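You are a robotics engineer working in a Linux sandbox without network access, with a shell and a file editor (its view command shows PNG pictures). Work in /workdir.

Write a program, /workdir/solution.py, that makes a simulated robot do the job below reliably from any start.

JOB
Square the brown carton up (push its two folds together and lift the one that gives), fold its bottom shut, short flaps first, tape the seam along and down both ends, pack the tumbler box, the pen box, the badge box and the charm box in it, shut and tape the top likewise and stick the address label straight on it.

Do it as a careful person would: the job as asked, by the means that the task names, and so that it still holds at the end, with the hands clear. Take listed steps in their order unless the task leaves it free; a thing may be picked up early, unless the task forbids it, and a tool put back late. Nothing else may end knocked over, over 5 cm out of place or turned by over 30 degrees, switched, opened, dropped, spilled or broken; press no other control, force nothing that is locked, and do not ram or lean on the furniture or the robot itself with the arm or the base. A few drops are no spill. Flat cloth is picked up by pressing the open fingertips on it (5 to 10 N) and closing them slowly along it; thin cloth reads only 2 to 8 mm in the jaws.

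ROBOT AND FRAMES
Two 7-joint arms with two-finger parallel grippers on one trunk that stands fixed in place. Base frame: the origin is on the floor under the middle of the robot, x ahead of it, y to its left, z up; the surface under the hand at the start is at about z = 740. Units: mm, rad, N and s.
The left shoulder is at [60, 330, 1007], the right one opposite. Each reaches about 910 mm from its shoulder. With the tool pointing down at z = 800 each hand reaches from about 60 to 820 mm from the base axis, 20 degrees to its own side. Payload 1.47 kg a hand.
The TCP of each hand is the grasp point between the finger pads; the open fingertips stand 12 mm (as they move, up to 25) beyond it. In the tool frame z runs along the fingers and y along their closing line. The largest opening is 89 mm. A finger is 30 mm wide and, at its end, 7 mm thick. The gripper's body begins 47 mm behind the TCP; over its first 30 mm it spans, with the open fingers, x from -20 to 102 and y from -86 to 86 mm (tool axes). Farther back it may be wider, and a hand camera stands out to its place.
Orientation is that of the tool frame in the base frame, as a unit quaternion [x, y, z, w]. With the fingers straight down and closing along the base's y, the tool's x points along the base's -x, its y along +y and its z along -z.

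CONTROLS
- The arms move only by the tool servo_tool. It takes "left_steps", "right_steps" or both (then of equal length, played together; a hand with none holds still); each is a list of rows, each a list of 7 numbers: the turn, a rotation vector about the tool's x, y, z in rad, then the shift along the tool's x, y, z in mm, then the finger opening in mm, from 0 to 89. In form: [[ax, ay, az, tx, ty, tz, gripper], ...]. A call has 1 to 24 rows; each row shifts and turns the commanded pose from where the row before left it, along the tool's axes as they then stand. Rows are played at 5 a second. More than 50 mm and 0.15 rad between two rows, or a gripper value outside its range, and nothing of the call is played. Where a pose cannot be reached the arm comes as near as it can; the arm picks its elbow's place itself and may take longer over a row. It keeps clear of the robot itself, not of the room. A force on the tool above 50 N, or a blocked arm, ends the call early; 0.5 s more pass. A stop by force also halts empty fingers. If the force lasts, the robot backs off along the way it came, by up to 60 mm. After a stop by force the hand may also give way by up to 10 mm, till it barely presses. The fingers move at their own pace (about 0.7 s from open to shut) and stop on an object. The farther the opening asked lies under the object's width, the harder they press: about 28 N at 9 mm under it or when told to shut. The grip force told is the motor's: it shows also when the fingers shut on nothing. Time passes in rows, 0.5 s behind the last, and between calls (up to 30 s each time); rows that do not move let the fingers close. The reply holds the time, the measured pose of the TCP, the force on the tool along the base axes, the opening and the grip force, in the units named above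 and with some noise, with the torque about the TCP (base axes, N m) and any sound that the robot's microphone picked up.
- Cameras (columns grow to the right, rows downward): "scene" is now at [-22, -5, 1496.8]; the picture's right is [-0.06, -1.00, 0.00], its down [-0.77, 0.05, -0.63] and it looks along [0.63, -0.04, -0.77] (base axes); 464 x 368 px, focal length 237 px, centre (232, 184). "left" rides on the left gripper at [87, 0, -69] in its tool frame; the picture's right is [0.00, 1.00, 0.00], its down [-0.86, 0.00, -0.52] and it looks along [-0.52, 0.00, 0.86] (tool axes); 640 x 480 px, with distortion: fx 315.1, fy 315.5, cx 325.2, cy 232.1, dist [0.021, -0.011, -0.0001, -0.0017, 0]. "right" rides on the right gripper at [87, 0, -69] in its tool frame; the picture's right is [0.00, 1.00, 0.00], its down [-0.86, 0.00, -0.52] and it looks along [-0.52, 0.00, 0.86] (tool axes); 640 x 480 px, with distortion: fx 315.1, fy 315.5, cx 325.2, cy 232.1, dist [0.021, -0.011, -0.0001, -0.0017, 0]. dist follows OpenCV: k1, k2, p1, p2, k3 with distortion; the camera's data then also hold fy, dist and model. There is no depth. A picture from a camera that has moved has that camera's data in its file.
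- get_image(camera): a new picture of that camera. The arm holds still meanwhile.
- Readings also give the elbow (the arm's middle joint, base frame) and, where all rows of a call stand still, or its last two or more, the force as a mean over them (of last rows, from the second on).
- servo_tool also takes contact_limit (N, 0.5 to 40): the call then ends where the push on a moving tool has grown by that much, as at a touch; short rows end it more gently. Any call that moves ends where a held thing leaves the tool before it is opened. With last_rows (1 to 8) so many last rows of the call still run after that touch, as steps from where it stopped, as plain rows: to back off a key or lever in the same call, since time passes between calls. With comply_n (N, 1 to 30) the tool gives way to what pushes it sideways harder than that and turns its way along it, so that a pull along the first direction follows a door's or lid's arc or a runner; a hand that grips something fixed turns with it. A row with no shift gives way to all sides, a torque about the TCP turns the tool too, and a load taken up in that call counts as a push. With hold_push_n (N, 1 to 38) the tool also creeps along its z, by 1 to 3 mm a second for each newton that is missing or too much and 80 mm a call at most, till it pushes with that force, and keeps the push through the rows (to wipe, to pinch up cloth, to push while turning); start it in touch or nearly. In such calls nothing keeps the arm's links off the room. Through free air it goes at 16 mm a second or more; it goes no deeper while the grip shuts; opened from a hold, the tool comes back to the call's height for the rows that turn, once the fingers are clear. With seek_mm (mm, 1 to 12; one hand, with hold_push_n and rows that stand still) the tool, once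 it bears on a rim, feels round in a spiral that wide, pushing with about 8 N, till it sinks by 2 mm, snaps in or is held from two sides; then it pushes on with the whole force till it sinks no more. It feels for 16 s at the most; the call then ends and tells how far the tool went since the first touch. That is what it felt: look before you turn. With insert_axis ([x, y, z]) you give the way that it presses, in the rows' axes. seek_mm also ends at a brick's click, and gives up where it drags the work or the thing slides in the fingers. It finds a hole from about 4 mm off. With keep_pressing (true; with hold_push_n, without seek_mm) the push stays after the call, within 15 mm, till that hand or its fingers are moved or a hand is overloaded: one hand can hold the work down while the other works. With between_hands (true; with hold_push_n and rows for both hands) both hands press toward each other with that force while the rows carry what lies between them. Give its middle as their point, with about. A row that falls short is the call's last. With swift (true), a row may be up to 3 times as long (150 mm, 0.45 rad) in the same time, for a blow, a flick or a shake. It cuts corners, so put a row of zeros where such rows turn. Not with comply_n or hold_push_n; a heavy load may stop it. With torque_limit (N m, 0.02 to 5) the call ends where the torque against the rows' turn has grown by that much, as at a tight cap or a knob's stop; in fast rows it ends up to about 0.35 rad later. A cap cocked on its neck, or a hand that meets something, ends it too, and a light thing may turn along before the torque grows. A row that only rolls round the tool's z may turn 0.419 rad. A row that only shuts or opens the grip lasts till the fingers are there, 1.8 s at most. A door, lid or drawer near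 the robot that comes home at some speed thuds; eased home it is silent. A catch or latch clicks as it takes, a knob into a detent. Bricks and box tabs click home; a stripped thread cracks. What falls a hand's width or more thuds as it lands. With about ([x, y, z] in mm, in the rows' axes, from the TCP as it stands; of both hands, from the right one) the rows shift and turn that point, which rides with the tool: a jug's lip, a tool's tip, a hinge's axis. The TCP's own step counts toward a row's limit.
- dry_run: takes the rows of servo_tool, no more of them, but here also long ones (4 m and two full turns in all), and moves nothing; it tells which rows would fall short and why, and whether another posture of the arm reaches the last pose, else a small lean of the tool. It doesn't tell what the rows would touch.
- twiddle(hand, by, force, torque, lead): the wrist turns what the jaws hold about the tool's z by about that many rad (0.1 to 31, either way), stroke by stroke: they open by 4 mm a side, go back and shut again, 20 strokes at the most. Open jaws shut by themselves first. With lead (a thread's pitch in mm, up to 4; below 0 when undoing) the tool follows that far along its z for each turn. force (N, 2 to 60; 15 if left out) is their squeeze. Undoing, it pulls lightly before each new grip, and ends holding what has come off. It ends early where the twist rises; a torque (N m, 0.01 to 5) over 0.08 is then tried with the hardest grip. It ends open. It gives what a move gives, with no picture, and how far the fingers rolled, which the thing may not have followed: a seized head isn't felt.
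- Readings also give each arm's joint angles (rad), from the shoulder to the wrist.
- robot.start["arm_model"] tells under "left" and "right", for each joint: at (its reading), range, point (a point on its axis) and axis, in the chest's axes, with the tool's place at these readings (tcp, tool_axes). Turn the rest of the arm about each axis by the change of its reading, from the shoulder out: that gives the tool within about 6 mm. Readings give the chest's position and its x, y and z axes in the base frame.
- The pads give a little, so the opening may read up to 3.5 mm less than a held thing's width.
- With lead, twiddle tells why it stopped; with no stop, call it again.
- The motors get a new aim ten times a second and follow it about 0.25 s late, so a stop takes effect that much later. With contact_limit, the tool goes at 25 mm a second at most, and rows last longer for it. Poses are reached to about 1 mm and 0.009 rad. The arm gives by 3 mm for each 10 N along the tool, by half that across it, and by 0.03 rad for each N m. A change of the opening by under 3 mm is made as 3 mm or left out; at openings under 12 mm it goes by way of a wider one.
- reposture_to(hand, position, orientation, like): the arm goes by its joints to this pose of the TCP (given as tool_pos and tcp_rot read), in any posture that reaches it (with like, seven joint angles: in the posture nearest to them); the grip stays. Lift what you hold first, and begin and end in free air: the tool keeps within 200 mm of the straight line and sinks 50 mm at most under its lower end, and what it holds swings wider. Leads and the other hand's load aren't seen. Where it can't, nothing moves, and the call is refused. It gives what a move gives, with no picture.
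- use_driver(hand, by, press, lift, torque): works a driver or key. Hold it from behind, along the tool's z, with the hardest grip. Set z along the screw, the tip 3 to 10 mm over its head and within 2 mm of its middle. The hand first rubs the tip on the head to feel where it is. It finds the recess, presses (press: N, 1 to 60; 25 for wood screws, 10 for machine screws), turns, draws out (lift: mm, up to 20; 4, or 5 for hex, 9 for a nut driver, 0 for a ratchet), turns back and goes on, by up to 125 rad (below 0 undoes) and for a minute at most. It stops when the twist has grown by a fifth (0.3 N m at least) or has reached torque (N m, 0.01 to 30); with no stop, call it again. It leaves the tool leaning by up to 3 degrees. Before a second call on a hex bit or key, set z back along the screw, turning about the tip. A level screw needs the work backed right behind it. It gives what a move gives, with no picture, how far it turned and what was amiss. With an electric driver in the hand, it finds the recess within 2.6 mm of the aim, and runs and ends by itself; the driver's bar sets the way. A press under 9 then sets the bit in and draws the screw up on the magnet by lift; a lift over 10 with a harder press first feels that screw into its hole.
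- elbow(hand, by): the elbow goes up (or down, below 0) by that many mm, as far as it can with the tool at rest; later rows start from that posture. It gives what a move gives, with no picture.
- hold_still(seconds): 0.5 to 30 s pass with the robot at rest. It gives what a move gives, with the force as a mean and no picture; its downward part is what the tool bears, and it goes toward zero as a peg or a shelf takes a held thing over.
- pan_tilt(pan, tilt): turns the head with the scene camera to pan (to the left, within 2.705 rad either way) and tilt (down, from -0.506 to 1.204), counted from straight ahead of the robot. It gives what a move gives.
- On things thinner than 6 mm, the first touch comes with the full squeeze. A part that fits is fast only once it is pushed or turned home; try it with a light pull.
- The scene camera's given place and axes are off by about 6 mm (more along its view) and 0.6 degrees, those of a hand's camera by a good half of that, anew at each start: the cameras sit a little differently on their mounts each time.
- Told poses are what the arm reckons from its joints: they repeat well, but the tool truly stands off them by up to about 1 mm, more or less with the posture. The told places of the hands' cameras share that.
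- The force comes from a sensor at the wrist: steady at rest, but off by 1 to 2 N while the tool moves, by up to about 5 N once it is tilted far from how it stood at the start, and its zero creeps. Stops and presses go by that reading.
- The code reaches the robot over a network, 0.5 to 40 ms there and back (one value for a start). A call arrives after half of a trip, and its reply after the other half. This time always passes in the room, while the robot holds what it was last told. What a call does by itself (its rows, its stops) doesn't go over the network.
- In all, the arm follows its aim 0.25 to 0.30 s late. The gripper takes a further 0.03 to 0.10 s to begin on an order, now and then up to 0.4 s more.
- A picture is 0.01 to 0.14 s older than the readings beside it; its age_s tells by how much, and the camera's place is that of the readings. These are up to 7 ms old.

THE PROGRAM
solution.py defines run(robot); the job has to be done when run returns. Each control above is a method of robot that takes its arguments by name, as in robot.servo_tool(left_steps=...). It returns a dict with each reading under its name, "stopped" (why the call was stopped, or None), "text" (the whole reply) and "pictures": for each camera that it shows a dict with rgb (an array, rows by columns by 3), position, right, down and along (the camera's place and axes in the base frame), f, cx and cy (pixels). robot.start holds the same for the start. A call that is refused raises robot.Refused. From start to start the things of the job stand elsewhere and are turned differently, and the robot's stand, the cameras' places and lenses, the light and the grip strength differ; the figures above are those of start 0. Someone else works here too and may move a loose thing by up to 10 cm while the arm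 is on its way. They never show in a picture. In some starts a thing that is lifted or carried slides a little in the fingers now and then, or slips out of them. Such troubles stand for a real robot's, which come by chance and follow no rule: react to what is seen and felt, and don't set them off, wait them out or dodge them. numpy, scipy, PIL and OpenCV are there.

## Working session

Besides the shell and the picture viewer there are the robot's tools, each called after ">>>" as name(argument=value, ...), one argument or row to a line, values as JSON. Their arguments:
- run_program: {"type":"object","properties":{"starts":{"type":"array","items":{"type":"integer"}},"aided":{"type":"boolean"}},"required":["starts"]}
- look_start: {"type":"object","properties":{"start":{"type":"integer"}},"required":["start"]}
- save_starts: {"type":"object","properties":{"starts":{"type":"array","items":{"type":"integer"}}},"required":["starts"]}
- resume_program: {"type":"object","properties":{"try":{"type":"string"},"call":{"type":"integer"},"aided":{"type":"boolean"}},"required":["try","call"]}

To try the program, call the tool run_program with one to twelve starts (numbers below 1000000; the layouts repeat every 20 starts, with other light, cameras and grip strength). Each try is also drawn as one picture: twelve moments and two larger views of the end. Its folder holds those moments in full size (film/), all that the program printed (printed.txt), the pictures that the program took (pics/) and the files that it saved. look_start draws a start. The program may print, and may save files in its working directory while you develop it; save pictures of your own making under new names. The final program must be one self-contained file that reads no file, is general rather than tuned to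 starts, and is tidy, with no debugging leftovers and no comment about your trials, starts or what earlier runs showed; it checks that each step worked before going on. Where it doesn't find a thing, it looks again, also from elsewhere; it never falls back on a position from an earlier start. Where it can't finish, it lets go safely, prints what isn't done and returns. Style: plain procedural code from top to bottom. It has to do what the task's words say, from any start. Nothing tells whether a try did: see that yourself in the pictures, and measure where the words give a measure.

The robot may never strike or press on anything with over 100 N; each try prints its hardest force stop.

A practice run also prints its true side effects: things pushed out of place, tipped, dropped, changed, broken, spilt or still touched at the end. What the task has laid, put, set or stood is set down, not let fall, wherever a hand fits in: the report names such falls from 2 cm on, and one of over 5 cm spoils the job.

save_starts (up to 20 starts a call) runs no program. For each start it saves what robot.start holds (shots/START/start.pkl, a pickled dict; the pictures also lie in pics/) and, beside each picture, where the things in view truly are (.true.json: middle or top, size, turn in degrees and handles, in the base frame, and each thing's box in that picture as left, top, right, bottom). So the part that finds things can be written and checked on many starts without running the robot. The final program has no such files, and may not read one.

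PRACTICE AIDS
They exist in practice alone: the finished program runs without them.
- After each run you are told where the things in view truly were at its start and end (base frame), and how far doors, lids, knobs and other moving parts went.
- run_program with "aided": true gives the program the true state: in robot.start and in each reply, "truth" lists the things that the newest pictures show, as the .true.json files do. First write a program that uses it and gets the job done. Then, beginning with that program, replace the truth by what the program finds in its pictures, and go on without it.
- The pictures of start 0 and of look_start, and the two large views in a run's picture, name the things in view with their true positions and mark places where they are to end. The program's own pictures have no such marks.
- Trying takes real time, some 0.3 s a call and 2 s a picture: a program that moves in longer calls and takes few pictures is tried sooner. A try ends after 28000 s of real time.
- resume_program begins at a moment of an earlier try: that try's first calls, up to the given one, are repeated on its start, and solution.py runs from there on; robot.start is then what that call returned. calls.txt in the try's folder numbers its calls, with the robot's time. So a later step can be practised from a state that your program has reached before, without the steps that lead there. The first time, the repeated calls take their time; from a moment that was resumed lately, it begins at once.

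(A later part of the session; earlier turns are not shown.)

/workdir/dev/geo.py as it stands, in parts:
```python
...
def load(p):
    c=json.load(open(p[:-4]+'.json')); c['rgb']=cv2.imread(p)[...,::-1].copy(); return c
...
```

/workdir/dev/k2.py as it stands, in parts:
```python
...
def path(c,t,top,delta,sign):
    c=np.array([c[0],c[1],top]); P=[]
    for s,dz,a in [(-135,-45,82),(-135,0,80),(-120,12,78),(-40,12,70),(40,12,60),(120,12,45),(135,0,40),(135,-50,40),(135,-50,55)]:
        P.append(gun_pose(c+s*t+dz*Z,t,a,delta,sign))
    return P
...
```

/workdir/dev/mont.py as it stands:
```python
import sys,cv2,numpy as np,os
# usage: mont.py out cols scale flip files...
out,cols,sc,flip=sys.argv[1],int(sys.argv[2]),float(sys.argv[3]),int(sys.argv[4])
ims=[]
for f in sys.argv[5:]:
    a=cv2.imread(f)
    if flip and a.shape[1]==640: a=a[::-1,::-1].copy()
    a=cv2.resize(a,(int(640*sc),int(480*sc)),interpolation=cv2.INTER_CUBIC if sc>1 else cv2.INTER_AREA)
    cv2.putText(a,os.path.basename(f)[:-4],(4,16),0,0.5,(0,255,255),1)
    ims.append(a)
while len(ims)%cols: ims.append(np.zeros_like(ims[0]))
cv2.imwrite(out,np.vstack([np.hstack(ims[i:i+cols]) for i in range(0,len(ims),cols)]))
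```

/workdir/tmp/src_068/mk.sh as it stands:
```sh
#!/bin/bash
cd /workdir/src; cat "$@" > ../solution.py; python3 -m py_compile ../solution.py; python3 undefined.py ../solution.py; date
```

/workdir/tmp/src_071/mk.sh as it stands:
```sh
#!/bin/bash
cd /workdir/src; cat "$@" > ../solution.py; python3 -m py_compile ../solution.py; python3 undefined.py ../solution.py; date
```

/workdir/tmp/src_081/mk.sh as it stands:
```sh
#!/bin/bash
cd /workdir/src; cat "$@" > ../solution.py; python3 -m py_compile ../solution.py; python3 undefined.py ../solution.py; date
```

View /workdir/tmp/e.png

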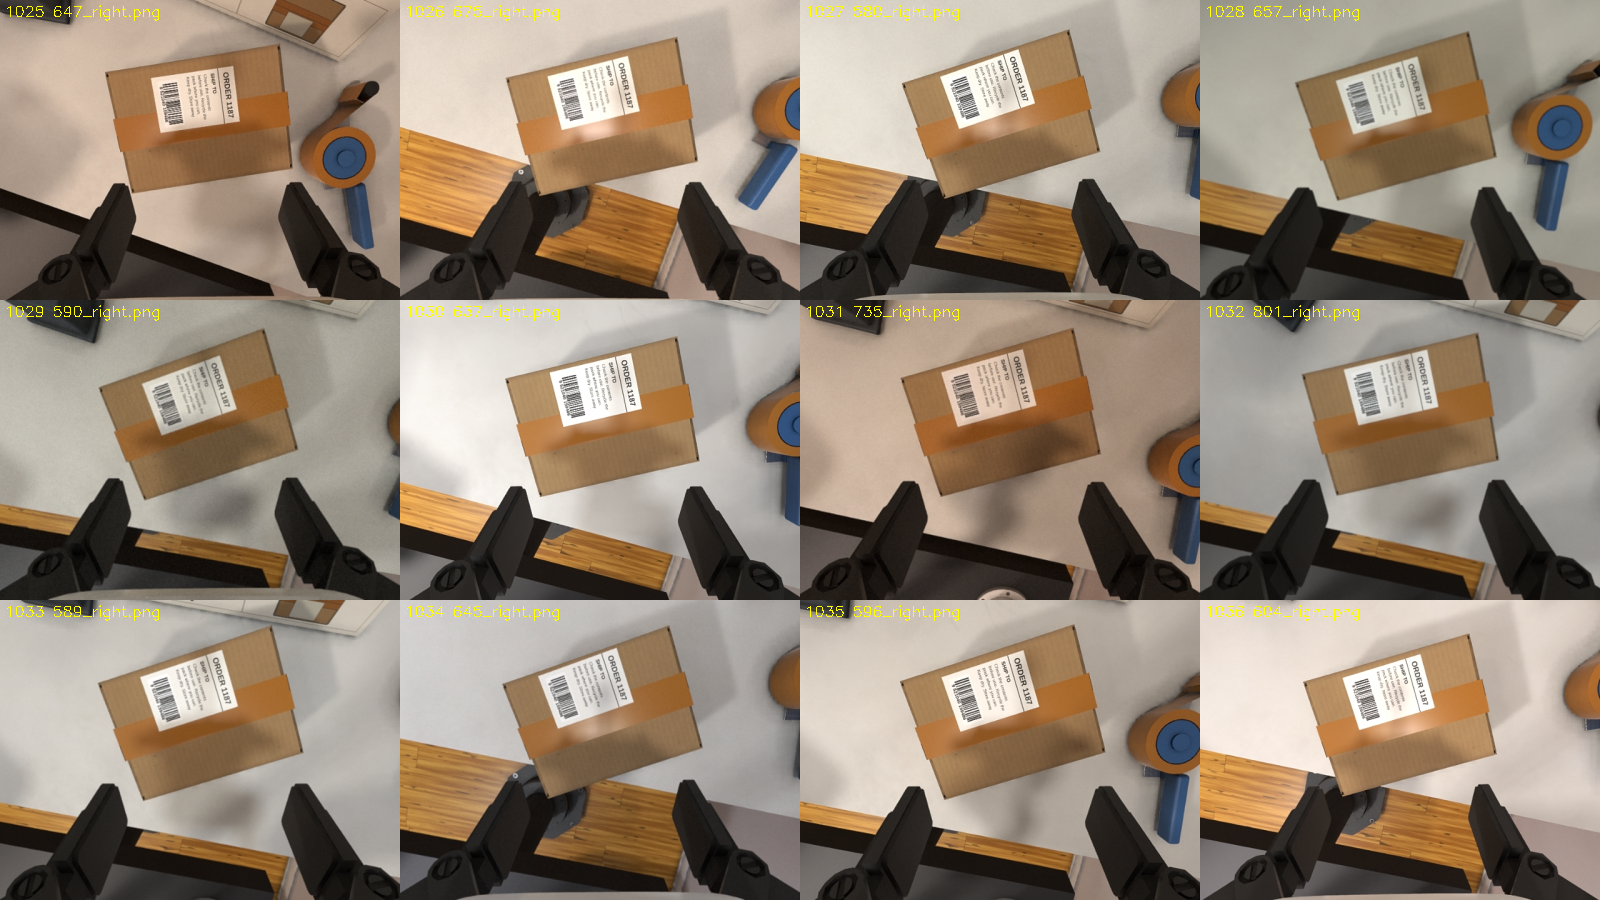

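View /workdir/tmp/m.png

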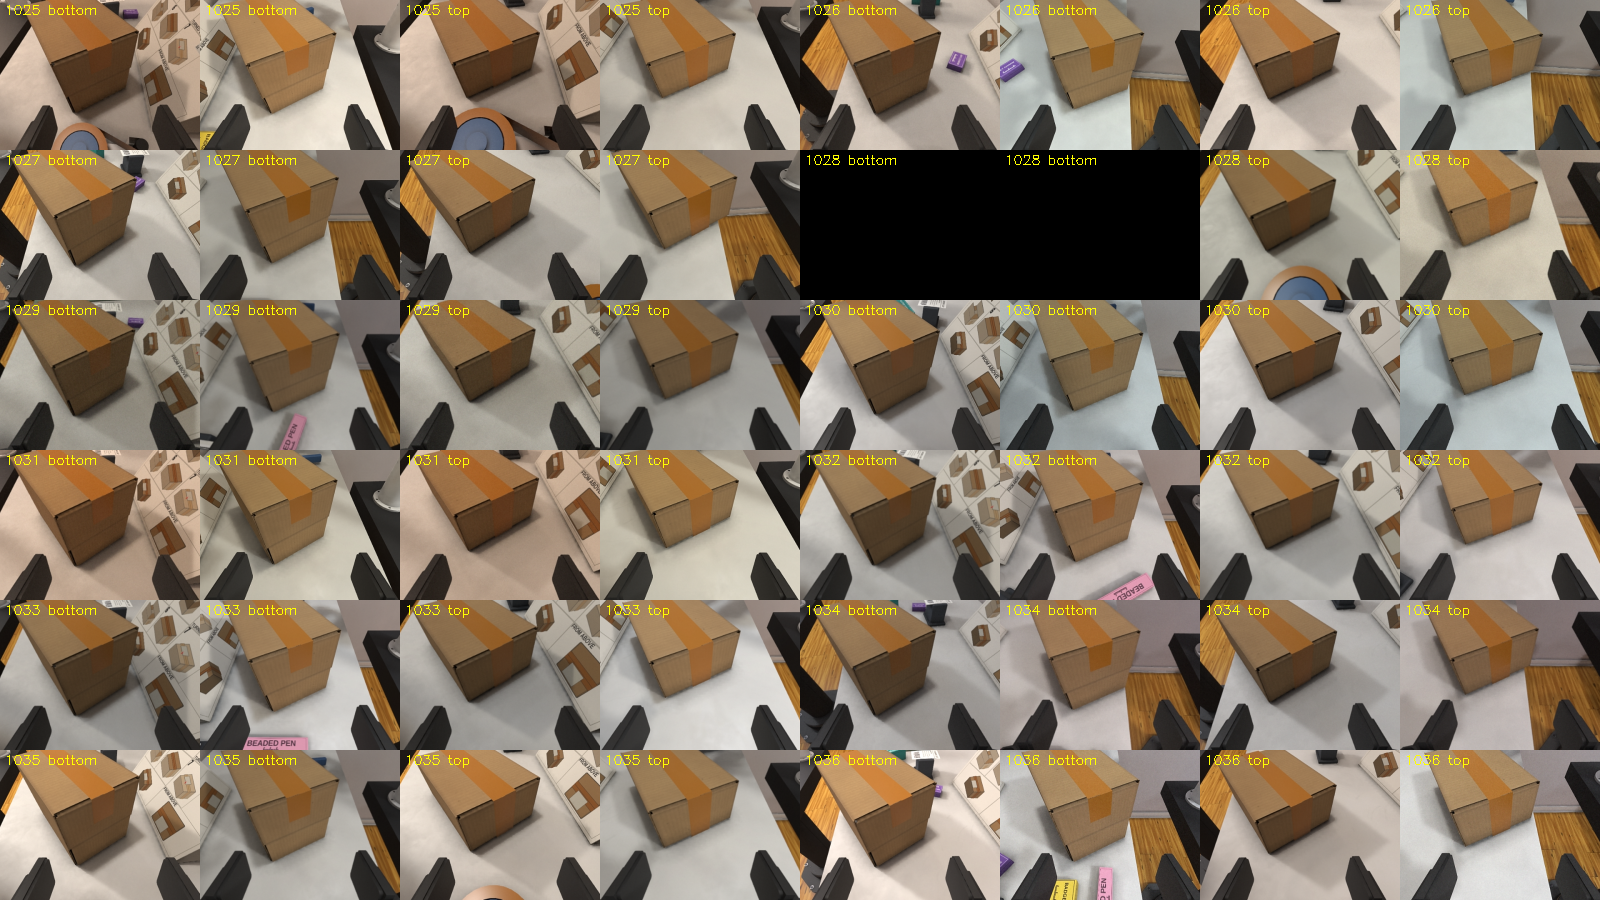

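```bash
cd /workdir; sed -n '/^def pack_boxes/,/^$/p;/^def pack(/,/^$/p;/^def is_packed/,/^$/p' src/p4_boxes.py | head -70; python3 - <<'E'
import glob,cv2,numpy as np,os,json
fs=sorted(glob.glob('runs/081_start1028/pics/*.png'),key=lambda f:int(os.path.basename(f).split('_')[0]))
for f in fs:
    j=json.load(open(f[:-3]+'json')); print(os.path.basename(f), np.round(j['position']).astype(int), np.round(j['along'],2))
E
```

```text
def pack(name, along, height):
    """Sets a box down in the carton; the long ones go to its right end and the small ones to its left."""
    across = {'tumbler box': -4, 'pen box': 12}.get(name, 0)
    for _ in range(8):
        box = things[name]
        if box['size'][2] > 60:
            lay_flat(name)
            continue
        grasp = packing_grasp(name, box, 7)
        if grasp is None:
            if not plan_move(name, 7):
                make_room_for(name)
            move_aside(name)
            continue
        goal = dict(box, at=in_carton(along, across, height), turn=things['carton']['turn'] - 180 * (along > 0) - grasp[0])
        carry(name, 'right', grasp, goal, TABLE + 220, TABLE + 102 - height - box['size'][2])
        if inside(name):
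            return things.pop(name)
        things[name] = box
        find_carton()
        find(name)
        review_boxes()
    raise RuntimeError('the %s could not be packed' % name)

def pack_boxes():
    floor = TABLE + 7
    state['work room'] = points_of(dict(things['carton'], size=things['carton']['size'] + 20))
    review_boxes()
    pack('tumbler box', -33, floor)
    push_to_near_wall()
    pack('pen box', -33, floor)
    badge = pack('badge box', 82, floor)
    pack('charm box', 74, floor + badge['size'][2])
    find_carton()
000_scene.png [ -24    7 1494] [ 0.61  0.05 -0.79]
000_left.png [ 312  235 1141] [ 0.52 -0.   -0.86]
000_right.png [ 292  -98 1136] [ 0.52 -0.   -0.85]
004_scene.png [ -24    7 1494] [ 0.61  0.05 -0.79]
006_right.png [ 533 -480 1129] [-0.12  0.04 -0.99]
009_right.png [ 496 -136 1153] [-0.12 -0.05 -0.99]
013_left.png [ 587  210 1086] [ 0.3  -0.07 -0.95]
015_left.png [ 589  199 1170] [-0.12  0.03 -0.99]
019_left.png [522 109 947] [-0.5   0.1  -0.86]
035_left.png [ 419  150 1094] [-0.11  0.06 -0.99]
039_right.png [ 489 -143 1153] [-0.12 -0.05 -0.99]
063_right.png [ 490 -238 1227] [-0.12 -0.02 -0.99]
066_left.png [ 589  202 1171] [-0.12  0.03 -0.99]
098_right.png [ 510 -209 1322] [-0.12 -0.04 -0.99]
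100_right.png [ 517 -206 1312] [ 0.03 -0.12 -0.99]
104_right.png [ 516 -206 1311] [-0.03  0.12 -0.99]
142_right.png [ 515 -213 1300] [-0.12 -0.03 -0.99]
156_right.png [ 530 -490 1130] [-0.12  0.04 -0.99]
160_right.png [ 364 -542  904] [ 0.94  0.18 -0.27]
182_right.png [ 529 -490 1130] [-0.12  0.04 -0.99]
183_scene.png [ -24    7 1494] [ 0.61  0.05 -0.79]
185_right.png [ 807 -475 1130] [-0.13  0.03 -0.99]
187_right.png [ 802 -490 1130] [-0.12  0.03 -0.99]
199_right.png [ 651 -548 1130] [-0.12  0.04 -0.99]
202_right.png [ 661 -535  935] [ 0.34 -0.56 -0.75]
211_right.png [ 569 -579 1132] [-0.11  0.06 -0.99]
215_right.png [ 403 -600  904] [ 0.96  0.01 -0.27]
232_right.png [ 534 -488 1130] [-0.13  0.03 -0.99]
234_right.png [ 522 -214 1236] [-0.13 -0.03 -0.99]
248_right.png [ 539 -492 1129] [-0.13  0.04 -0.99]
252_right.png [ 371 -541  904] [ 0.95  0.18 -0.27]
308_right.png [323 140 984] [ 0.7  -0.68 -0.22]
326_right.png [ 533 -489 1129] [-0.13  0.04 -0.99]
328_right.png [ 521 -216 1236] [-0.13 -0.04 -0.99]
330_right.png [ 575 -495 1086] [ 0.04  0.53 -0.84]
332_left.png [ 455   66 1071] [ 0.02 -0.61 -0.79]
334_left.png [ 589  200 1170] [-0.12  0.03 -0.99]
354_right.png [ 510 -210 1238] [-0.12 -0.03 -0.99]
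356_left.png [ 592  200 1167] [-0.13  0.03 -0.99]
360_left.png [472 333 963] [ 0.48 -0.19 -0.86]
374_left.png [ 478   31 1126] [-0.1   0.07 -0.99]
378_right.png [570  32 964] [-0.52 -0.   -0.86]
392_right.png [ 511 -210 1187] [-0.12 -0.04 -0.99]
403_right.png [509 150 948] [-0.52  0.   -0.86]
417_right.png [ 509 -209 1186] [-0.12 -0.04 -0.99]
420_right.png [455 197 918] [ 0.7  -0.18 -0.69]
436_right.png [ 511 -210 1186] [-0.12 -0.03 -0.99]
440_right.png [258 284 921] [ 0.7  -0.16 -0.69]
456_right.png [ 511 -209 1187] [-0.12 -0.04 -0.99]
458_right.png [ 512 -209 1237] [-0.12 -0.04 -0.99]
491_right.png [ 508 -212 1216] [-0.12 -0.03 -0.99]
505_right.png [ 536 -491 1131] [-0.11  0.04 -0.99]
509_right.png [ 374 -539  903] [ 0.95  0.18 -0.27]
563_right.png [312 152 900] [ 0.7  -0.68 -0.22]
581_right.png [ 534 -488 1130] [-0.13  0.04 -0.99]
583_right.png [ 511 -211 1155] [-0.13 -0.04 -0.99]
585_right.png [ 564 -503  988] [ 0.03  0.61 -0.79]
587_left.png [445  76 988] [ 0.01 -0.61 -0.79]
589_left.png [ 589  204 1085] [ 0.3  -0.07 -0.95]
617_right.png [ 514 -213 1124] [-0.13 -0.04 -0.99]
657_right.png [ 515 -212 1124] [-0.13 -0.04 -0.99]
```

```bash
cd /workdir; python3 - <<'E'
import glob,cv2,numpy as np,os,json
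ims=[]
for s in range(1025,1037):
    fs=sorted(glob.glob(f'runs/081_start{s}/pics/*_right.png'),key=lambda f:int(os.path.basename(f).split('_')[0]))
    js=[json.load(open(f[:-3]+'json')) for f in fs]
    # last overhead view of the inside
    k=[i for i,j in enumerate(js) if abs(j['position'][2]-1187)<6 and j['along'][2]<-0.95][-1]
    im=cv2.imread(fs[k])[40:400,80:560]; im=cv2.resize(im,(320,240),interpolation=cv2.INTER_AREA); cv2.putText(im,f'{s} '+os.path.basename(fs[k]),(4,16),0,0.5,(0,255,255),1); ims.append(im)
for n in ('330_right','332_left','199_right'):
    im=cv2.resize(cv2.imread(f'runs/081_start1028/pics/{n}.png'),(320,240),interpolation=cv2.INTER_AREA); cv2.putText(im,'1028 '+n,(4,16),0,0.5,(0,255,255),1); ims.append(im)
cv2.imwrite('tmp/e.png',np.vstack([np.hstack(ims[i:i+5]) for i in range(0,15,5)]))
E
```

```text
(no output)
```

View /workdir/tmp/e.png

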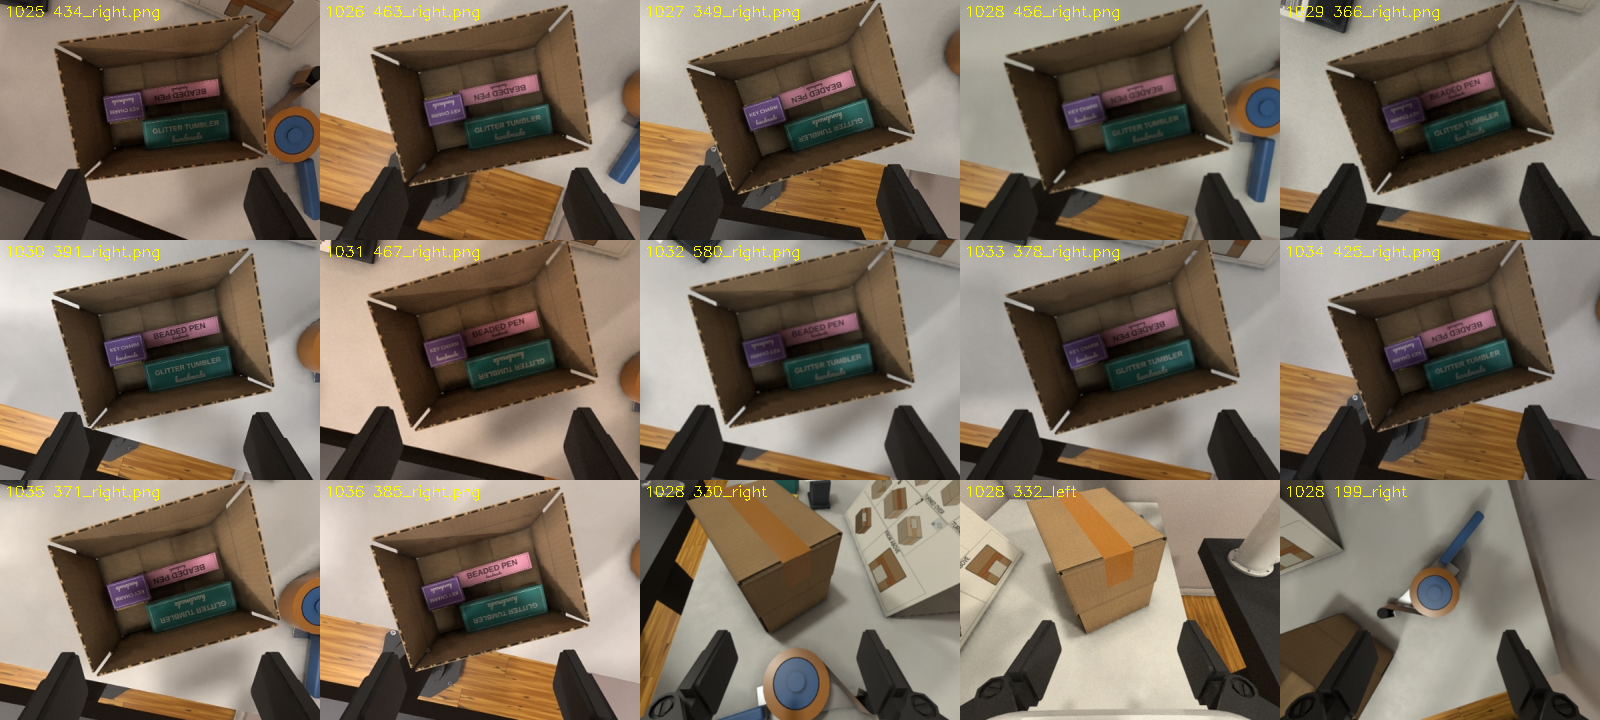

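```bash
cd /workdir; python3 - <<'E'
import glob,cv2,numpy as np,os,json
ims=[]
for s in range(1025,1037):
    fs=sorted(glob.glob(f'runs/081_start{s}/pics/*_right.png'),key=lambda f:int(os.path.basename(f).split('_')[0]))
    js=[json.load(open(f[:-3]+'json')) for f in fs]
    k=[i for i,j in enumerate(js) if abs(j['position'][2]-1187)<6 and j['along'][2]<-0.95][-2]
    im=cv2.imread(fs[k])[90:350,130:510]; im=cv2.resize(im,(228,156),interpolation=cv2.INTER_AREA); cv2.putText(im,f'{s} '+os.path.basename(fs[k]),(4,16),0,0.45,(0,255,255),1); ims.append(im)
cv2.imwrite('tmp/e.png',np.vstack([np.hstack(ims[i:i+6]) for i in range(0,12,6)]))
for s in (1031,1032):
    fs=sorted(glob.glob(f'runs/081_start{s}/pics/*.png'),key=lambda f:int(os.path.basename(f).split('_')[0]))
    print(s,' '.join(os.path.basename(f)[:-4]+'@%d'%json.load(open(f[:-3]+'json'))['position'][2] for f in fs))
E
grep -c "broken off" runs/0[67]*_start1*/printed.txt runs/080_*/printed.txt | grep -v ":0"; grep -h "broken off" runs/0[67]*_start1*/printed.txt runs/080_*/printed.txt | cut -c1-110 | sed 's/row [0-9]*/row/' | sort | uniq -c
```

```text
1031 000_scene@1491 000_left@1120 000_right@1084 004_scene@1491 007_right@1130 009_right@1153 012_left@1085 016_left@1169 034_right@1151 036_right@1150 061_right@1224 064_left@1170 096_right@1321 098_right@1312 102_right@1312 142_right@1298 157_right@1130 161_right@904 187_right@1132 206_right@1130 212_right@1238 226_right@1130 230_right@904 281_right@982 299_right@1130 302_right@1239 304_right@1072 306_left@1071 308_left@1169 328_right@1239 331_left@1170 335_left@963 351_left@1126 356_right@964 369_right@1186 382_left@945 391_left@1094 394_left@1169 398_right@947 412_right@1186 416_left@944 429_left@1099 435_right@919 450_right@1187 453_right@920 467_right@1187 469_right@1238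 503_right@1217 517_right@1128 521_right@902 535_right@1130 537_right@1130 541_right@902 556_right@1129 560_right@1154 574_right@1130 578_right@904 631_right@898 647_right@1128 650_right@1155 652_right@987 654_left@988 658_left@1084 684_right@1125 735_right@1126
1032 000_scene@1497 000_left@1153 000_right@1103 004_scene@1497 007_right@1129 009_right@1152 012_left@1085 017_left@1169 024_right@944 043_left@1091 046_right@1152 070_right@1227 073_left@1168 110_right@1321 113_right@1311 115_right@1311 155_right@1299 169_right@1129 174_right@903 197_right@1126 214_right@1129 218_right@1238 233_right@1130 237_right@903 261_right@1127 278_right@1129 280_right@1130 282_right@1130 285_right@964 294_right@1131 298_right@905 314_right@1128 317_right@1238 331_right@1128 335_right@903 389_right@983 406_right@1128 409_right@1237 411_right@1071 413_left@1071 429_right@1239 432_left@1169 450_right@1238 453_left@1168 456_left@964 470_left@1124 474_right@964 487_right@1186 498_right@945 504_right@1186 506_right@1237 509_left@1093 511_left@1170 514_left@947 528_left@1095 532_right@947 546_right@1186 549_right@919 562_right@1187 566_right@921 580_right@1187 582_right@1238 615_right@1216 629_right@1131 634_right@902 685_right@899 701_right@1128 705_right@1155 707_right@988 709_left@987 711_left@1084 756_right@1124 801_right@1124
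runs/061_start141/printed.txt:1
runs/061_start145/printed.txt:1
runs/061_start159/printed.txt:1
runs/064_start162/printed.txt:1
runs/064_start163/printed.txt:1
runs/064_start169/printed.txt:1
runs/065_start175/printed.txt:1
runs/066_start1008/printed.txt:2
runs/071_start1016/printed.txt:1
runs/071_start1019/printed.txt:1
runs/071_start1023/printed.txt:1
runs/071_start1024/printed.txt:1
runs/080_start254/printed.txt:2
runs/080_start262/printed.txt:2
      1 A stroke of tape was broken off: a move was stopped: stopped in row (right hand): the force on the tool chan
      6 A stroke of tape was broken off: a move was stopped: stopped in row (right hand): the held thing left the to
      2 A stroke of tape was broken off: a move was stopped: the right arm fell short.
      4 A stroke of tape was broken off: no tape comes off the roll.
      4 A stroke of tape was broken off: the gun or the carton has shifted.
```

View /workdir/tmp/e.png

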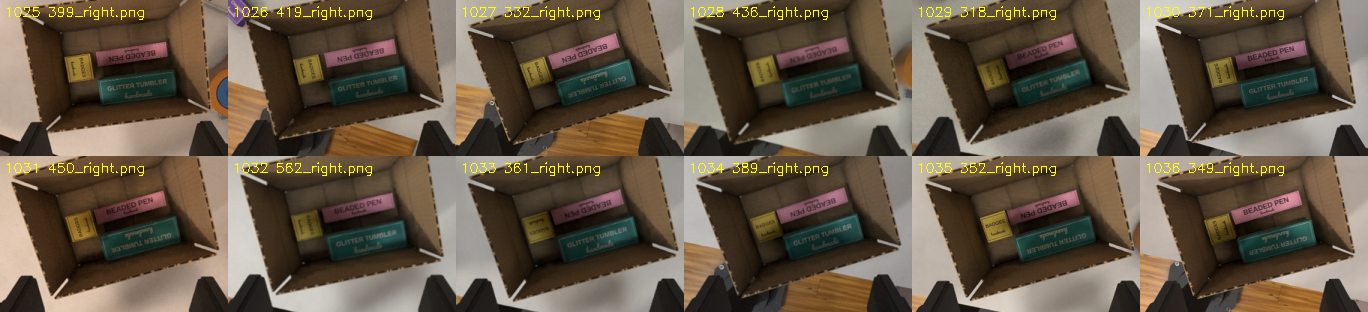

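```bash
cd /workdir; R=runs/081_start; python3 dev/mont.py tmp/e.png 4 0.5 0 ${R}1031/pics/187_right.png ${R}1031/pics/212_right.png ${R}1031/pics/281_right.png ${R}1031/pics/535_right.png ${R}1032/pics/197_right.png ${R}1032/pics/218_right.png ${R}1032/pics/261_right.png ${R}1032/pics/278_right.png ${R}1032/pics/282_right.png ${R}1032/pics/317_right.png ${R}1032/pics/389_right.png ${R}1032/pics/409_right.png
```

```text
(no output)
```

View /workdir/tmp/e.png

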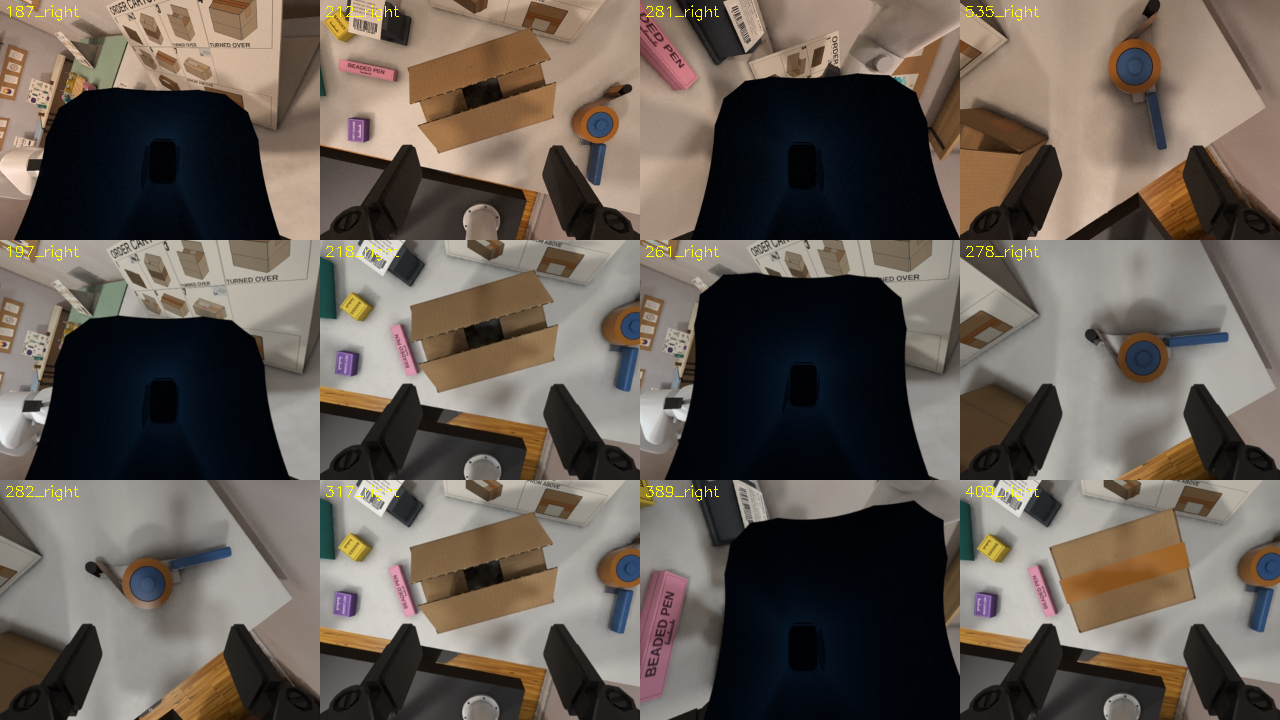

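```bash
cd /workdir/src; cat > d1_stop.py <<'E'


def flip_carton():
    raise RuntimeError('practice ends here')
E
./mk.sh p[1-8]_*.py d0_debug.py d1_stop.py; grep -n "== touch_right_end" -A22 ../runs/080_start262/log.txt | cut -c1-170 | head -60
```

```text
undefined Spy line 2109
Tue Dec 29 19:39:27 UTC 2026
142:292 == touch_right_end 928.5
143-295 touch_right_end<run_tape r [ 657 -520 1067] F[-0.1 -0.5 -4.6] w22.1 g28  
144-300 touch_right_end<run_tape r [ 657 -521  975] F[ 0.  -0.8 -4.6] w22.1 g28 | l [ 449.9 -156.8  947.2] F[-2.6  3.9 21.7] T[ 0.7  0.3 -0.1]  
145-303 RESUMED ['left'] stopped in row 14 (right hand): the force on the tool changed by as mu [-1.7  3.   6.9]
146-304 touch_right_end<run_tape l [ 450 -158  947] F[-2.7  4.8 27.5] w80.3  
147-304 touch_right_end<run_tape r [ 642 -496  976] F[ 0.  -1.7 -4.3] w22.1 g28 | l [ 450.3 -158.3  946.7] F[-2.7  4.8 27.5] T[ 1.4 -0.9  0.3]  STOP stopped in row 14 (ri
148-304    -> touch_right_end 0.1
149-304 == allow_for_slide 0.059101883328759985
150-304    -> allow_for_slide 0.1
151-304 == roll -4.9408981166712405
152-306 roll<run_tape r [ 640 -495  974] F[ 4.3 -9.2 -4. ] w22.1 g28 | l [ 450.3 -158.2  946.8] F[-2.5  5.8 28.2] T[ 1.6 -1.3 -0.4]  
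153-306 roll<run_tape r [ 640 -494  984] F[ 4.1 -8.2 -5.8] w22.4 g28 | l [ 450.3 -158.2  946.8] F[-2.7  5.8 28.2] T[ 1.8 -1.5 -0.1] : rip 
154-308 roll<run_tape r [ 640 -494  994] F[ 4.2 -9.  -4.9] w22.4 g28 | l [ 450.3 -158.2  946.7] F[-3.4  5.5 27.9] T[ 1.8 -1.4  0.3]  
155-309 roll<run_tape r [ 640 -494 1006] F[ 4.3 -8.6 -5.6] w22.4 g27 | l [ 450.3 -158.2  946.7] F[-3.5  5.6 28. ] T[ 1.9 -1.4  0.2] : rip 
156-309    -> roll -3.2
157-311 round_corner<run_tape r [ 634 -481 1040] F[ 4.3 -7.4 -5.1] w22.4 g28 | l [ 450.3 -158.2  946.7] F[-3.4  5.6 28. ] T[ 1.8 -1.3 -0.1]  
158-312 round_corner<run_tape r [ 632 -476 1045] F[ 0.9 -2.7 -2.1] w22.1 g28 | l [ 450.4 -158.2  946.8] F[-3.1  5.3 27.8] T[ 1.7 -1.3  0. ] : rip 
159-313 round_corner<run_tape r [ 632 -475 1049] F[-0.5 -0.5 -4.7] w22.1 g28 | l [ 450.4 -158.2  946.8] F[-3.1  5.2 27.9] T[ 1.8 -1.3  0.4]  
160-318 run_tape<tape_seam r [ 590 -402 1113] F[-0.5 -1.  -4.6] w22.1 g28 | l [ 450.4 -158.2  946.8] F[-3.1  5.2 27.7] T[ 1.6 -1.4  0.3]  
161-318 == roll -2
162-319 roll<run_tape r [ 590 -403 1108] F[ 0.2 -1.6  5.1] w22.1 g27 | l [ 450.4 -158.2  946.8] F[-3.1  5.4 27.9] T[ 1.7 -1.5  0.1]  
163-320 roll<run_tape r [ 574 -374 1114] F[-0.2 -1.5  5.6] w22.1 g28 | l [ 450.4 -158.2  946.8] F[-3.   4.9 27.7] T[ 1.5 -1.5  0.6] : rip 
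164-322 roll<run_tape r [ 557 -344 1118] F[-0.4 -1.9  4.9] w22.1 g28 | l [ 450.4 -158.2  946.8] F[-2.7  4.5 27.4] T[ 1.5 -1.6  0.6] : rip 
--
574:966 == touch_right_end 845.5
575-968 touch_right_end<run_tape r [ 643 -528  983] F[-0.2 -1.1 -4.8] w22.1 g28  
576-973 touch_right_end<run_tape r [ 644 -528  891] F[-0.7 -1.2 -4.8] w22.1 g28 | l [ 444.6 -161.8  863.7] F[-2.4  3.7 21.6] T[0.6 0.2 0.1]  
577-976 touch_right_end<run_tape r [ 624 -492  892] F[-0.4 -1.2 -5.2] w22.1 g28 | l [ 444.6 -161.8  863.7] F[-2.2  3.6 21.4] T[0.5 0.3 0.5]  
578-976    -> touch_right_end 12.5
579-976 == allow_for_slide 12.482906441639832
580-976    -> allow_for_slide 12.5
581-976 == roll 7.482906441639832
582-977 roll<run_tape r [ 622 -488  892] F[ 0.  -1.  -4.9] w22.1 g27 | l [ 444.6 -161.8  863.7] F[-2.3  3.5 21.4] T[0.4 0.1 0.6]  
583-978 roll<run_tape r [ 620 -483  892] F[ 1.3 -1.2 -5. ] w22.1 g28 | l [ 444.6 -161.8  863.7] F[-2.4  3.5 21.4] T[0.5 0.1 0.3]  
584-978 roll<run_tape r [ 617 -477  892] F[ 2.7  0.4 -4.8] w22.1 g28 | l [ 444.6 -161.8  863.7] F[-2.2  3.3 21.3] T[0.5 0.1 0.4]  
585-978 RAISED roll RuntimeError('the gun or the carton has shifted') 
586-978 RAISED run_tape RuntimeError('the gun or the carton has shifted') 
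587-978 == lift_gun 845.5
588-978 SEAT v57 0.416
589-979 back_off<lift_gun r [ 625 -488  894] F[ 0.  -0.4 -5. ] w22.1 g28  
590-981 back_off<lift_gun r [ 624 -488  982] F[-0.1 -0.6 -4.7] w22.1 g28  
591-984 lift_gun<tape_seam r [ 564 -384 1108] F[-0.2 -1.3 -4.5] w22.1 g27  
592-984 == lay_gun_down
593-988 SWING right [ 1.1 -1.  -1.   2.4 -1.4  0.6  0. ] [-0.7 -0.4  0.   2.5  0.9  0.6  1.8] True
594-990 travel<lay_gun_down r [ 488 -537 1000] F[-0.3 -1.2 -4.3] w22.1 g28  
595-992 lay_gun_down<tape_seam r [ 488 -538  834] F[-0.3 -1.5 -2.8] w22.1 g28  
596-992 == lower right
--
647:1066 == touch_right_end 845.5
648-1068 touch_right_end<run_tape r [ 644 -531  984] F[-0.3 -0.3 -4.9] w22.1 g28  
649-1072 touch_right_end<run_tape r [ 643 -532  892] F[-0.4 -1.  -5. ] w22.1 g28 | l [ 447.1 -163.4  862.8] F[-3.5  4.6 21.6] T[0.4 0.3 0.2]  
650-1076 RESUMED ['left'] stopped in row 13 (right hand): the force on the tool changed by as mu [-1.9  3.6  7.2]
651-1077 touch_right_end<run_tape l [ 448 -165  862] F[-4.2  5.8 26.6] w80.9  
652-1077 touch_right_end<run_tape r [ 628 -506  892] F[ 0.6 -2.1 -4.9] w22.1 g28 | l [ 448.  -164.7  862.3] F[-4.2  5.8 26.6] T[0.3 0.8 0.4]  STOP stopped in row 13 (righ
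653-1077    -> touch_right_end 1.5
654-1077 == allow_for_slide 1.5053514096040264
655-1077    -> allow_for_slide 1.5
656-1077 == roll -3.4946485903959736
657-1078 roll<run_tape r [ 628 -505  891] F[ 3.6 -8.9 -3.5] w22.1 g28 | l [ 448.1 -164.8  862.2] F[-4.5  6.  26.6] T[0.5 0.9 0.6]  
658-1078 roll<run_tape r [ 628 -505  891] F[ 4.5 -9.3 -3.6] w22.1 g28 | l [ 448.1 -164.9  862.2] F[-4.1  5.5 26.3] T[0.4 0.8 0.5]  
```

>>> run_program(
  starts=[1031,1032,311,312],
  aided=true,
)

```text
start 1031: the program ran to its end; ended at 472 s after 229 calls; force stops 0; side effects: none; picture: runs/082_start1031/film.png
truly, at the start (base frame, mm): brown carton middle [390.0, -160.0, 742.0], turned -90.0 degrees; tumbler box middle [427.0, 280.0, 768.0], turned -162.0 degrees; brown carton inside top [345.0, -160.0, 828.0], turned -90.0 degrees; pen box middle [464.0, 106.0, 752.0], turned -88.0 degrees; badge box middle [567.0, 193.0, 755.0], turned -131.0 degrees; charm box middle [281.0, 111.0, 752.0], turned 7.0 degrees; address label middle [600.0, 75.0, 830.0], turned -90.0 degrees; brown carton left wall middle [390.0, -125.0, 749.0], turned to 2.0 degrees (shut 90.0, open 0.0); brown carton left top flap middle [480.0, -125.0, 749.0], turned to 0.0 degrees (shut 90.0, open 0.0); brown carton front top flap middle [484.0, -160.0, 742.0], turned to 0.0 degrees (shut 90.0, open 0.0); brown carton back wall middle [390.0, -330.0, 752.0], turned to 178.0 degrees (shut 90.0, open 0.0); brown carton left bottom flap middle [300.0, -125.0, 749.0], turned to 0.0 degrees (shut 90.0, open 0.0); brown carton front bottom flap middle [296.0, -160.0, 742.0], turned to 0.0 degrees (shut 90.0, open 0.0); brown carton back top flap middle [484.0, -330.0, 752.0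], turned to 0.0 degrees (shut 90.0, open 0.0); label block middle [600.0, 75.0, 785.0], turned -90.0 degrees; brown carton back bottom flap middle [296.0, -330.0, 752.0], turned to 0.0 degrees (shut 90.0, open 0.0)
truly, at the end (base frame, mm): brown carton middle [402.0, -300.0, 876.0], turned -59.0 degrees; tumbler box middle [427.0, 280.0, 768.0], turned -162.0 degrees; brown carton inside top [477.0, -255.0, 921.0], turned -59.0 degrees; pen box middle [464.0, 106.0, 752.0], turned -88.0 degrees; badge box middle [567.0, 193.0, 755.0], turned -131.0 degrees; charm box middle [281.0, 111.0, 752.0], turned 7.0 degrees; address label middle [600.0, 75.0, 830.0], turned -90.0 degrees; blue tape gun middle [433.0, -594.0, 769.0], turned 10.0 degrees; brown carton front bottom flap middle [439.0, -278.0, 927.0], turned to 90.2 degrees (shut 90.0, open 0.0); brown carton front top flap middle [402.0, -300.0, 783.0], turned to 0.1 degrees (shut 90.0, open 0.0); brown carton back bottom flap middle [515.0, -234.0, 927.0], turned to 90.2 degrees (shut 90.0, open 0.0); brown carton left bottom flap middle [437.0, -188.0, 923.0], turned to 90.0 degrees (shut 90.0, open 0.0)
truly, parts that move: brown carton left wall turns from 90 (shut) to 0 (open) degrees: 2 at the start, 2 to 131.3 on the way, 89.7 at the end; brown carton left top flap turns from 90 (shut) to 0 (open) degrees: 0 at the start, 0 to 0 on the way, -0 at the end; brown carton front top flap turns from 90 (shut) to 0 (open) degrees: 0 at the start, 0 to 0.9 on the way, 0.1 at the end; brown carton back wall turns from 90 (shut) to 0 (open) degrees: 178 at the start, 48.7 to 178 on the way, 90.3 at the end; brown carton left bottom flap turns from 90 (shut) to 0 (open) degrees: 0 at the start, 0 to 107.3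 on the way, 90 at the end; brown carton front bottom flap turns from 90 (shut) to 0 (open) degrees: 0 at the start, 0 to 90.3 on the way, 90.2 at the end; brown carton back top flap turns from 90 (shut) to 0 (open) degrees: 0 at the start, 0 to 2 on the way, 0.4 at the end; brown carton back bottom flap turns from 90 (shut) to 0 (open) degrees: 0 at the start, 0 to 90.3 on the way, 90.2 at the end
Stopped: practice ends here. Not done: turning the carton over, packing the boxes, folding the top, taping the top, sticking the label on.

start 1032: the program ran to its end; ended at 481 s after 225 calls; force stops 0; side effects: none; picture: runs/082_start1032/film.png
truly, at the start (base frame, mm): brown carton middle [423.0, -263.0, 742.0], turned -96.0 degrees; tumbler box middle [545.0, 240.0, 768.0], turned -172.0 degrees; brown carton inside top [378.0, -258.0, 828.0], turned -96.0 degrees; pen box middle [418.0, -18.0, 752.0], turned 27.0 degrees; badge box middle [517.0, 133.0, 755.0], turned 150.0 degrees; charm box middle [645.0, -147.0, 752.0], turned -173.0 degrees; address label middle [667.0, 34.0, 830.0], turned -115.0 degrees; brown carton left top flap middle [516.0, -237.0, 749.0], turned to 0.0 degrees (shut 90.0, open 0.0); brown carton front top flap middle [516.0, -272.0, 742.0], turned to 0.0 degrees (shut 90.0, open 0.0); brown carton left wall middle [426.0, -228.0, 749.0], turned to 2.0 degrees (shut 90.0, open 0.0); brown carton back top flap middle [498.0, -441.0, 752.0], turned to 0.0 degrees (shut 90.0, open 0.0); brown carton back wall middle [405.0, -432.0, 752.0], turned to 178.0 degrees (shut 90.0, open 0.0); brown carton left bottom flap middle [337.0, -218.0, 749.0], turned to 0.0 degrees (shut 90.0, open 0.0); brown carton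 front bottom flap middle [329.0, -253.0, 742.0], turned to 0.0 degrees (shut 90.0, open 0.0); brown carton back bottom flap middle [311.0, -422.0, 752.0], turned to 0.0 degrees (shut 90.0, open 0.0); leaflet middle [810.0, -302.0, 873.0], turned -90.0 degrees
truly, at the end (base frame, mm): brown carton middle [430.0, -274.0, 876.0], turned -62.0 degrees; tumbler box middle [545.0, 240.0, 768.0], turned -172.0 degrees; brown carton inside top [507.0, -233.0, 921.0], turned -62.0 degrees; pen box middle [418.0, -18.0, 752.0], turned 27.0 degrees; badge box middle [517.0, 133.0, 755.0], turned 150.0 degrees; charm box middle [344.0, 151.0, 752.0], turned -180.0 degrees; address label middle [667.0, 34.0, 830.0], turned -115.0 degrees; brown carton front bottom flap middle [468.0, -253.0, 927.0], turned to 90.2 degrees (shut 90.0, open 0.0); blue tape gun middle [577.0, -650.0, 769.0], turned 4.0 degrees; brown carton front top flap middle [431.0, -274.0, 783.0], turned to 0.3 degrees (shut 90.0, open 0.0); brown carton back bottom flap middle [546.0, -213.0, 927.0], turned to 90.3 degrees (shut 90.0, open 0.0); brown carton left bottom flap middle [470.0, -164.0, 923.0], turned to 90.0 degrees (shut 90.0, open 0.0)
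truly, parts that move: brown carton left top flap turns from 90 (shut) to 0 (open) degrees: 0 at the start, 0 to 0 on the way, -0 at the end; brown carton front top flap turns from 90 (shut) to 0 (open) degrees: 0 at the start, -0.1 to 1 on the way, 0.3 at the end; brown carton left wall turns from 90 (shut) to 0 (open) degrees: 2 at the start, 2 to 131.1 on the way, 89.5 at the end; brown carton back top flap turns from 90 (shut) to 0 (open) degrees: 0 at the start, -0.1 to 2.2 on the way, 1.7 at the end; brown carton back wall turns from 90 (shut) to 0 (open) degrees: 178 at the start, 48.9 to 178 on the way, 90.5 at the end; brown carton left bottom flap turns from 90 (shut) to 0 (open) degrees: 0 at the start, 0 to 105.1 on the way, 90 at the end; brown carton front bottom flap turns from 90 (shut) to 0 (open) degrees: 0 at the start, 0 to 90.3 on the way, 90.2 at the end; brown carton back bottom flap turns from 90 (shut) to 0 (open) degrees: 0 at the start, 0 to 90.3 on the way, 90.3 at the end
Stopped: practice ends here. Not done: turning the carton over, packing the boxes, folding the top, taping the top, sticking the label on.

start 311: the program ran to its end; ended at 450 s after 216 calls; force stops 0; side effects: none; picture: runs/082_start311/film.png
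truly, at the start (base frame, mm): brown carton middle [390.0, -160.0, 742.0], turned -90.0 degrees; tumbler box middle [427.0, 280.0, 768.0], turned -162.0 degrees; brown carton inside top [345.0, -160.0, 828.0], turned -90.0 degrees; pen box middle [464.0, 106.0, 752.0], turned -88.0 degrees; badge box middle [567.0, 193.0, 755.0], turned -131.0 degrees; charm box middle [281.0, 111.0, 752.0], turned 7.0 degrees; address label middle [600.0, 75.0, 830.0], turned -90.0 degrees; brown carton left top flap middle [480.0, -125.0, 749.0], turned to 0.0 degrees (shut 90.0, open 0.0); brown carton left wall middle [390.0, -125.0, 749.0], turned to 2.0 degrees (shut 90.0, open 0.0); brown carton front top flap middle [484.0, -160.0, 742.0], turned to 0.0 degrees (shut 90.0, open 0.0); label block middle [600.0, 75.0, 785.0], turned -90.0 degrees; brown carton left bottom flap middle [300.0, -125.0, 749.0], turned to 0.0 degrees (shut 90.0, open 0.0); brown carton front bottom flap middle [296.0, -160.0, 742.0], turned to 0.0 degrees (shut 90.0, open 0.0); brown carton back top flap middle [484.0, -330.0, 752.0], turned to 0.0 degrees (shut 90.0, open 0.0); brown carton back wall middle [390.0, -330.0, 752.0], turned to 178.0 degrees (shut 90.0, open 0.0); brown carton back bottom flap middle [296.0, -330.0, 752.0], turned to 0.0 degrees (shut 90.0, open 0.0)
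truly, at the end (base frame, mm): brown carton middle [404.0, -277.0, 876.0], turned -59.0 degrees; tumbler box middle [427.0, 280.0, 768.0], turned -162.0 degrees; brown carton inside top [479.0, -232.0, 921.0], turned -59.0 degrees; pen box middle [464.0, 106.0, 752.0], turned -88.0 degrees; badge box middle [567.0, 193.0, 755.0], turned -131.0 degrees; charm box middle [281.0, 111.0, 752.0], turned 7.0 degrees; address label middle [600.0, 75.0, 830.0], turned -90.0 degrees; blue tape gun middle [438.0, -589.0, 769.0], turned 11.0 degrees; brown carton front bottom flap middle [441.0, -255.0, 927.0], turned to 90.2 degrees (shut 90.0, open 0.0); brown carton front top flap middle [404.0, -277.0, 783.0], turned to -0.1 degrees (shut 90.0, open 0.0); brown carton back bottom flap middle [516.0, -210.0, 927.0], turned to 90.3 degrees (shut 90.0, open 0.0); brown carton left bottom flap middle [438.0, -165.0, 923.0], turned to 90.0 degrees (shut 90.0, open 0.0)
truly, parts that move: brown carton left top flap turns from 90 (shut) to 0 (open) degrees: 0 at the start, 0 to 0 on the way, -0 at the end; brown carton left wall turns from 90 (shut) to 0 (open) degrees: 2 at the start, 2 to 131.7 on the way, 89.8 at the end; brown carton front top flap turns from 90 (shut) to 0 (open) degrees: 0 at the start, -0.1 to 1.2 on the way, -0.1 at the end; brown carton left bottom flap turns from 90 (shut) to 0 (open) degrees: 0 at the start, 0 to 106.6 on the way, 90 at the end; brown carton front bottom flap turns from 90 (shut) to 0 (open) degrees: 0 at the start, -0.1 to 90.3 on the way, 90.2 at the end; brown carton back top flap turns from 90 (shut) to 0 (open) degrees: 0 at the start, -0.1 to 2.5 on the way, 1.8 at the end; brown carton back wall turns from 90 (shut) to 0 (open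) degrees: 178 at the start, 48.3 to 178 on the way, 90.2 at the end; brown carton back bottom flap turns from 90 (shut) to 0 (open) degrees: 0 at the start, 0 to 90.3 on the way, 90.3 at the end
Stopped: practice ends here. Not done: turning the carton over, packing the boxes, folding the top, taping the top, sticking the label on.

start 312: the program ran to its end; ended at 491 s after 228 calls; force stops 0; side effects: none; picture: runs/082_start312/film.png
truly, at the start (base frame, mm): brown carton middle [423.0, -263.0, 742.0], turned -96.0 degrees; tumbler box middle [545.0, 240.0, 768.0], turned -172.0 degrees; brown carton inside top [378.0, -258.0, 828.0], turned -96.0 degrees; pen box middle [418.0, -18.0, 752.0], turned 27.0 degrees; badge box middle [517.0, 133.0, 755.0], turned 150.0 degrees; charm box middle [645.0, -147.0, 752.0], turned -173.0 degrees; address label middle [667.0, 34.0, 830.0], turned -115.0 degrees; brown carton left wall middle [426.0, -228.0, 749.0], turned to 2.0 degrees (shut 90.0, open 0.0); brown carton left top flap middle [516.0, -237.0, 749.0], turned to 0.0 degrees (shut 90.0, open 0.0); brown carton front top flap middle [516.0, -272.0, 742.0], turned to 0.0 degrees (shut 90.0, open 0.0); brown carton left bottom flap middle [337.0, -218.0, 749.0], turned to 0.0 degrees (shut 90.0, open 0.0); label block middle [667.0, 34.0, 785.0], turned -115.0 degrees; brown carton front bottom flap middle [329.0, -253.0, 742.0], turned to 0.0 degrees (shut 90.0, open 0.0); brown carton back wall middle [405.0, -432.0, 752.0], turned to 178.0 degrees (shut 90.0, open 0.0); brown carton back top flap middle [498.0, -441.0, 752.0], turned to 0.0 degrees (shut 90.0, open 0.0); brown carton back bottom flap middle [311.0, -422.0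, 752.0], turned to 0.0 degrees (shut 90.0, open 0.0)
truly, at the end (base frame, mm): brown carton middle [435.0, -274.0, 876.0], turned -60.0 degrees; tumbler box middle [545.0, 240.0, 768.0], turned -172.0 degrees; brown carton inside top [510.0, -231.0, 921.0], turned -60.0 degrees; pen box middle [418.0, -18.0, 752.0], turned 27.0 degrees; badge box middle [517.0, 133.0, 755.0], turned 150.0 degrees; charm box middle [394.0, 119.0, 752.0], turned 180.0 degrees; address label middle [667.0, 34.0, 830.0], turned -115.0 degrees; brown carton front bottom flap middle [472.0, -253.0, 927.0], turned to 90.2 degrees (shut 90.0, open 0.0); blue tape gun middle [575.0, -649.0, 769.0], turned 4.0 degrees; brown carton front top flap middle [435.0, -274.0, 783.0], turned to 0.2 degrees (shut 90.0, open 0.0); brown carton back bottom flap middle [549.0, -210.0, 927.0], turned to 90.3 degrees (shut 90.0, open 0.0); brown carton left bottom flap middle [471.0, -163.0, 923.0], turned to 90.0 degrees (shut 90.0, open 0.0)
truly, parts that move: brown carton left wall turns from 90 (shut) to 0 (open) degrees: 2 at the start, 2 to 131 on the way, 89.5 at the end; brown carton left top flap turns from 90 (shut) to 0 (open) degrees: 0 at the start, 0 to 0 on the way, -0 at the end; brown carton front top flap turns from 90 (shut) to 0 (open) degrees: 0 at the start, -0.2 to 1.2 on the way, 0.2 at the end; brown carton left bottom flap turns from 90 (shut) to 0 (open) degrees: 0 at the start, 0 to 105.3 on the way, 90 at the end; brown carton front bottom flap turns from 90 (shut) to 0 (open) degrees: 0 at the start, 0 to 90.3 on the way, 90.2 at the end; brown carton back wall turns from 90 (shut) to 0 (open) degrees: 178 at the start, 49 to 178 on the way, 90.5 at the end; brown carton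 back top flap turns from 90 (shut) to 0 (open) degrees: 0 at the start, 0 to 2.5 on the way, 1.6 at the end; brown carton back bottom flap turns from 90 (shut) to 0 (open) degrees: 0 at the start, 0 to 90.3 on the way, 90.3 at the end
Stopped: practice ends here. Not done: turning the carton over, packing the boxes, folding the top, taping the top, sticking the label on.
```

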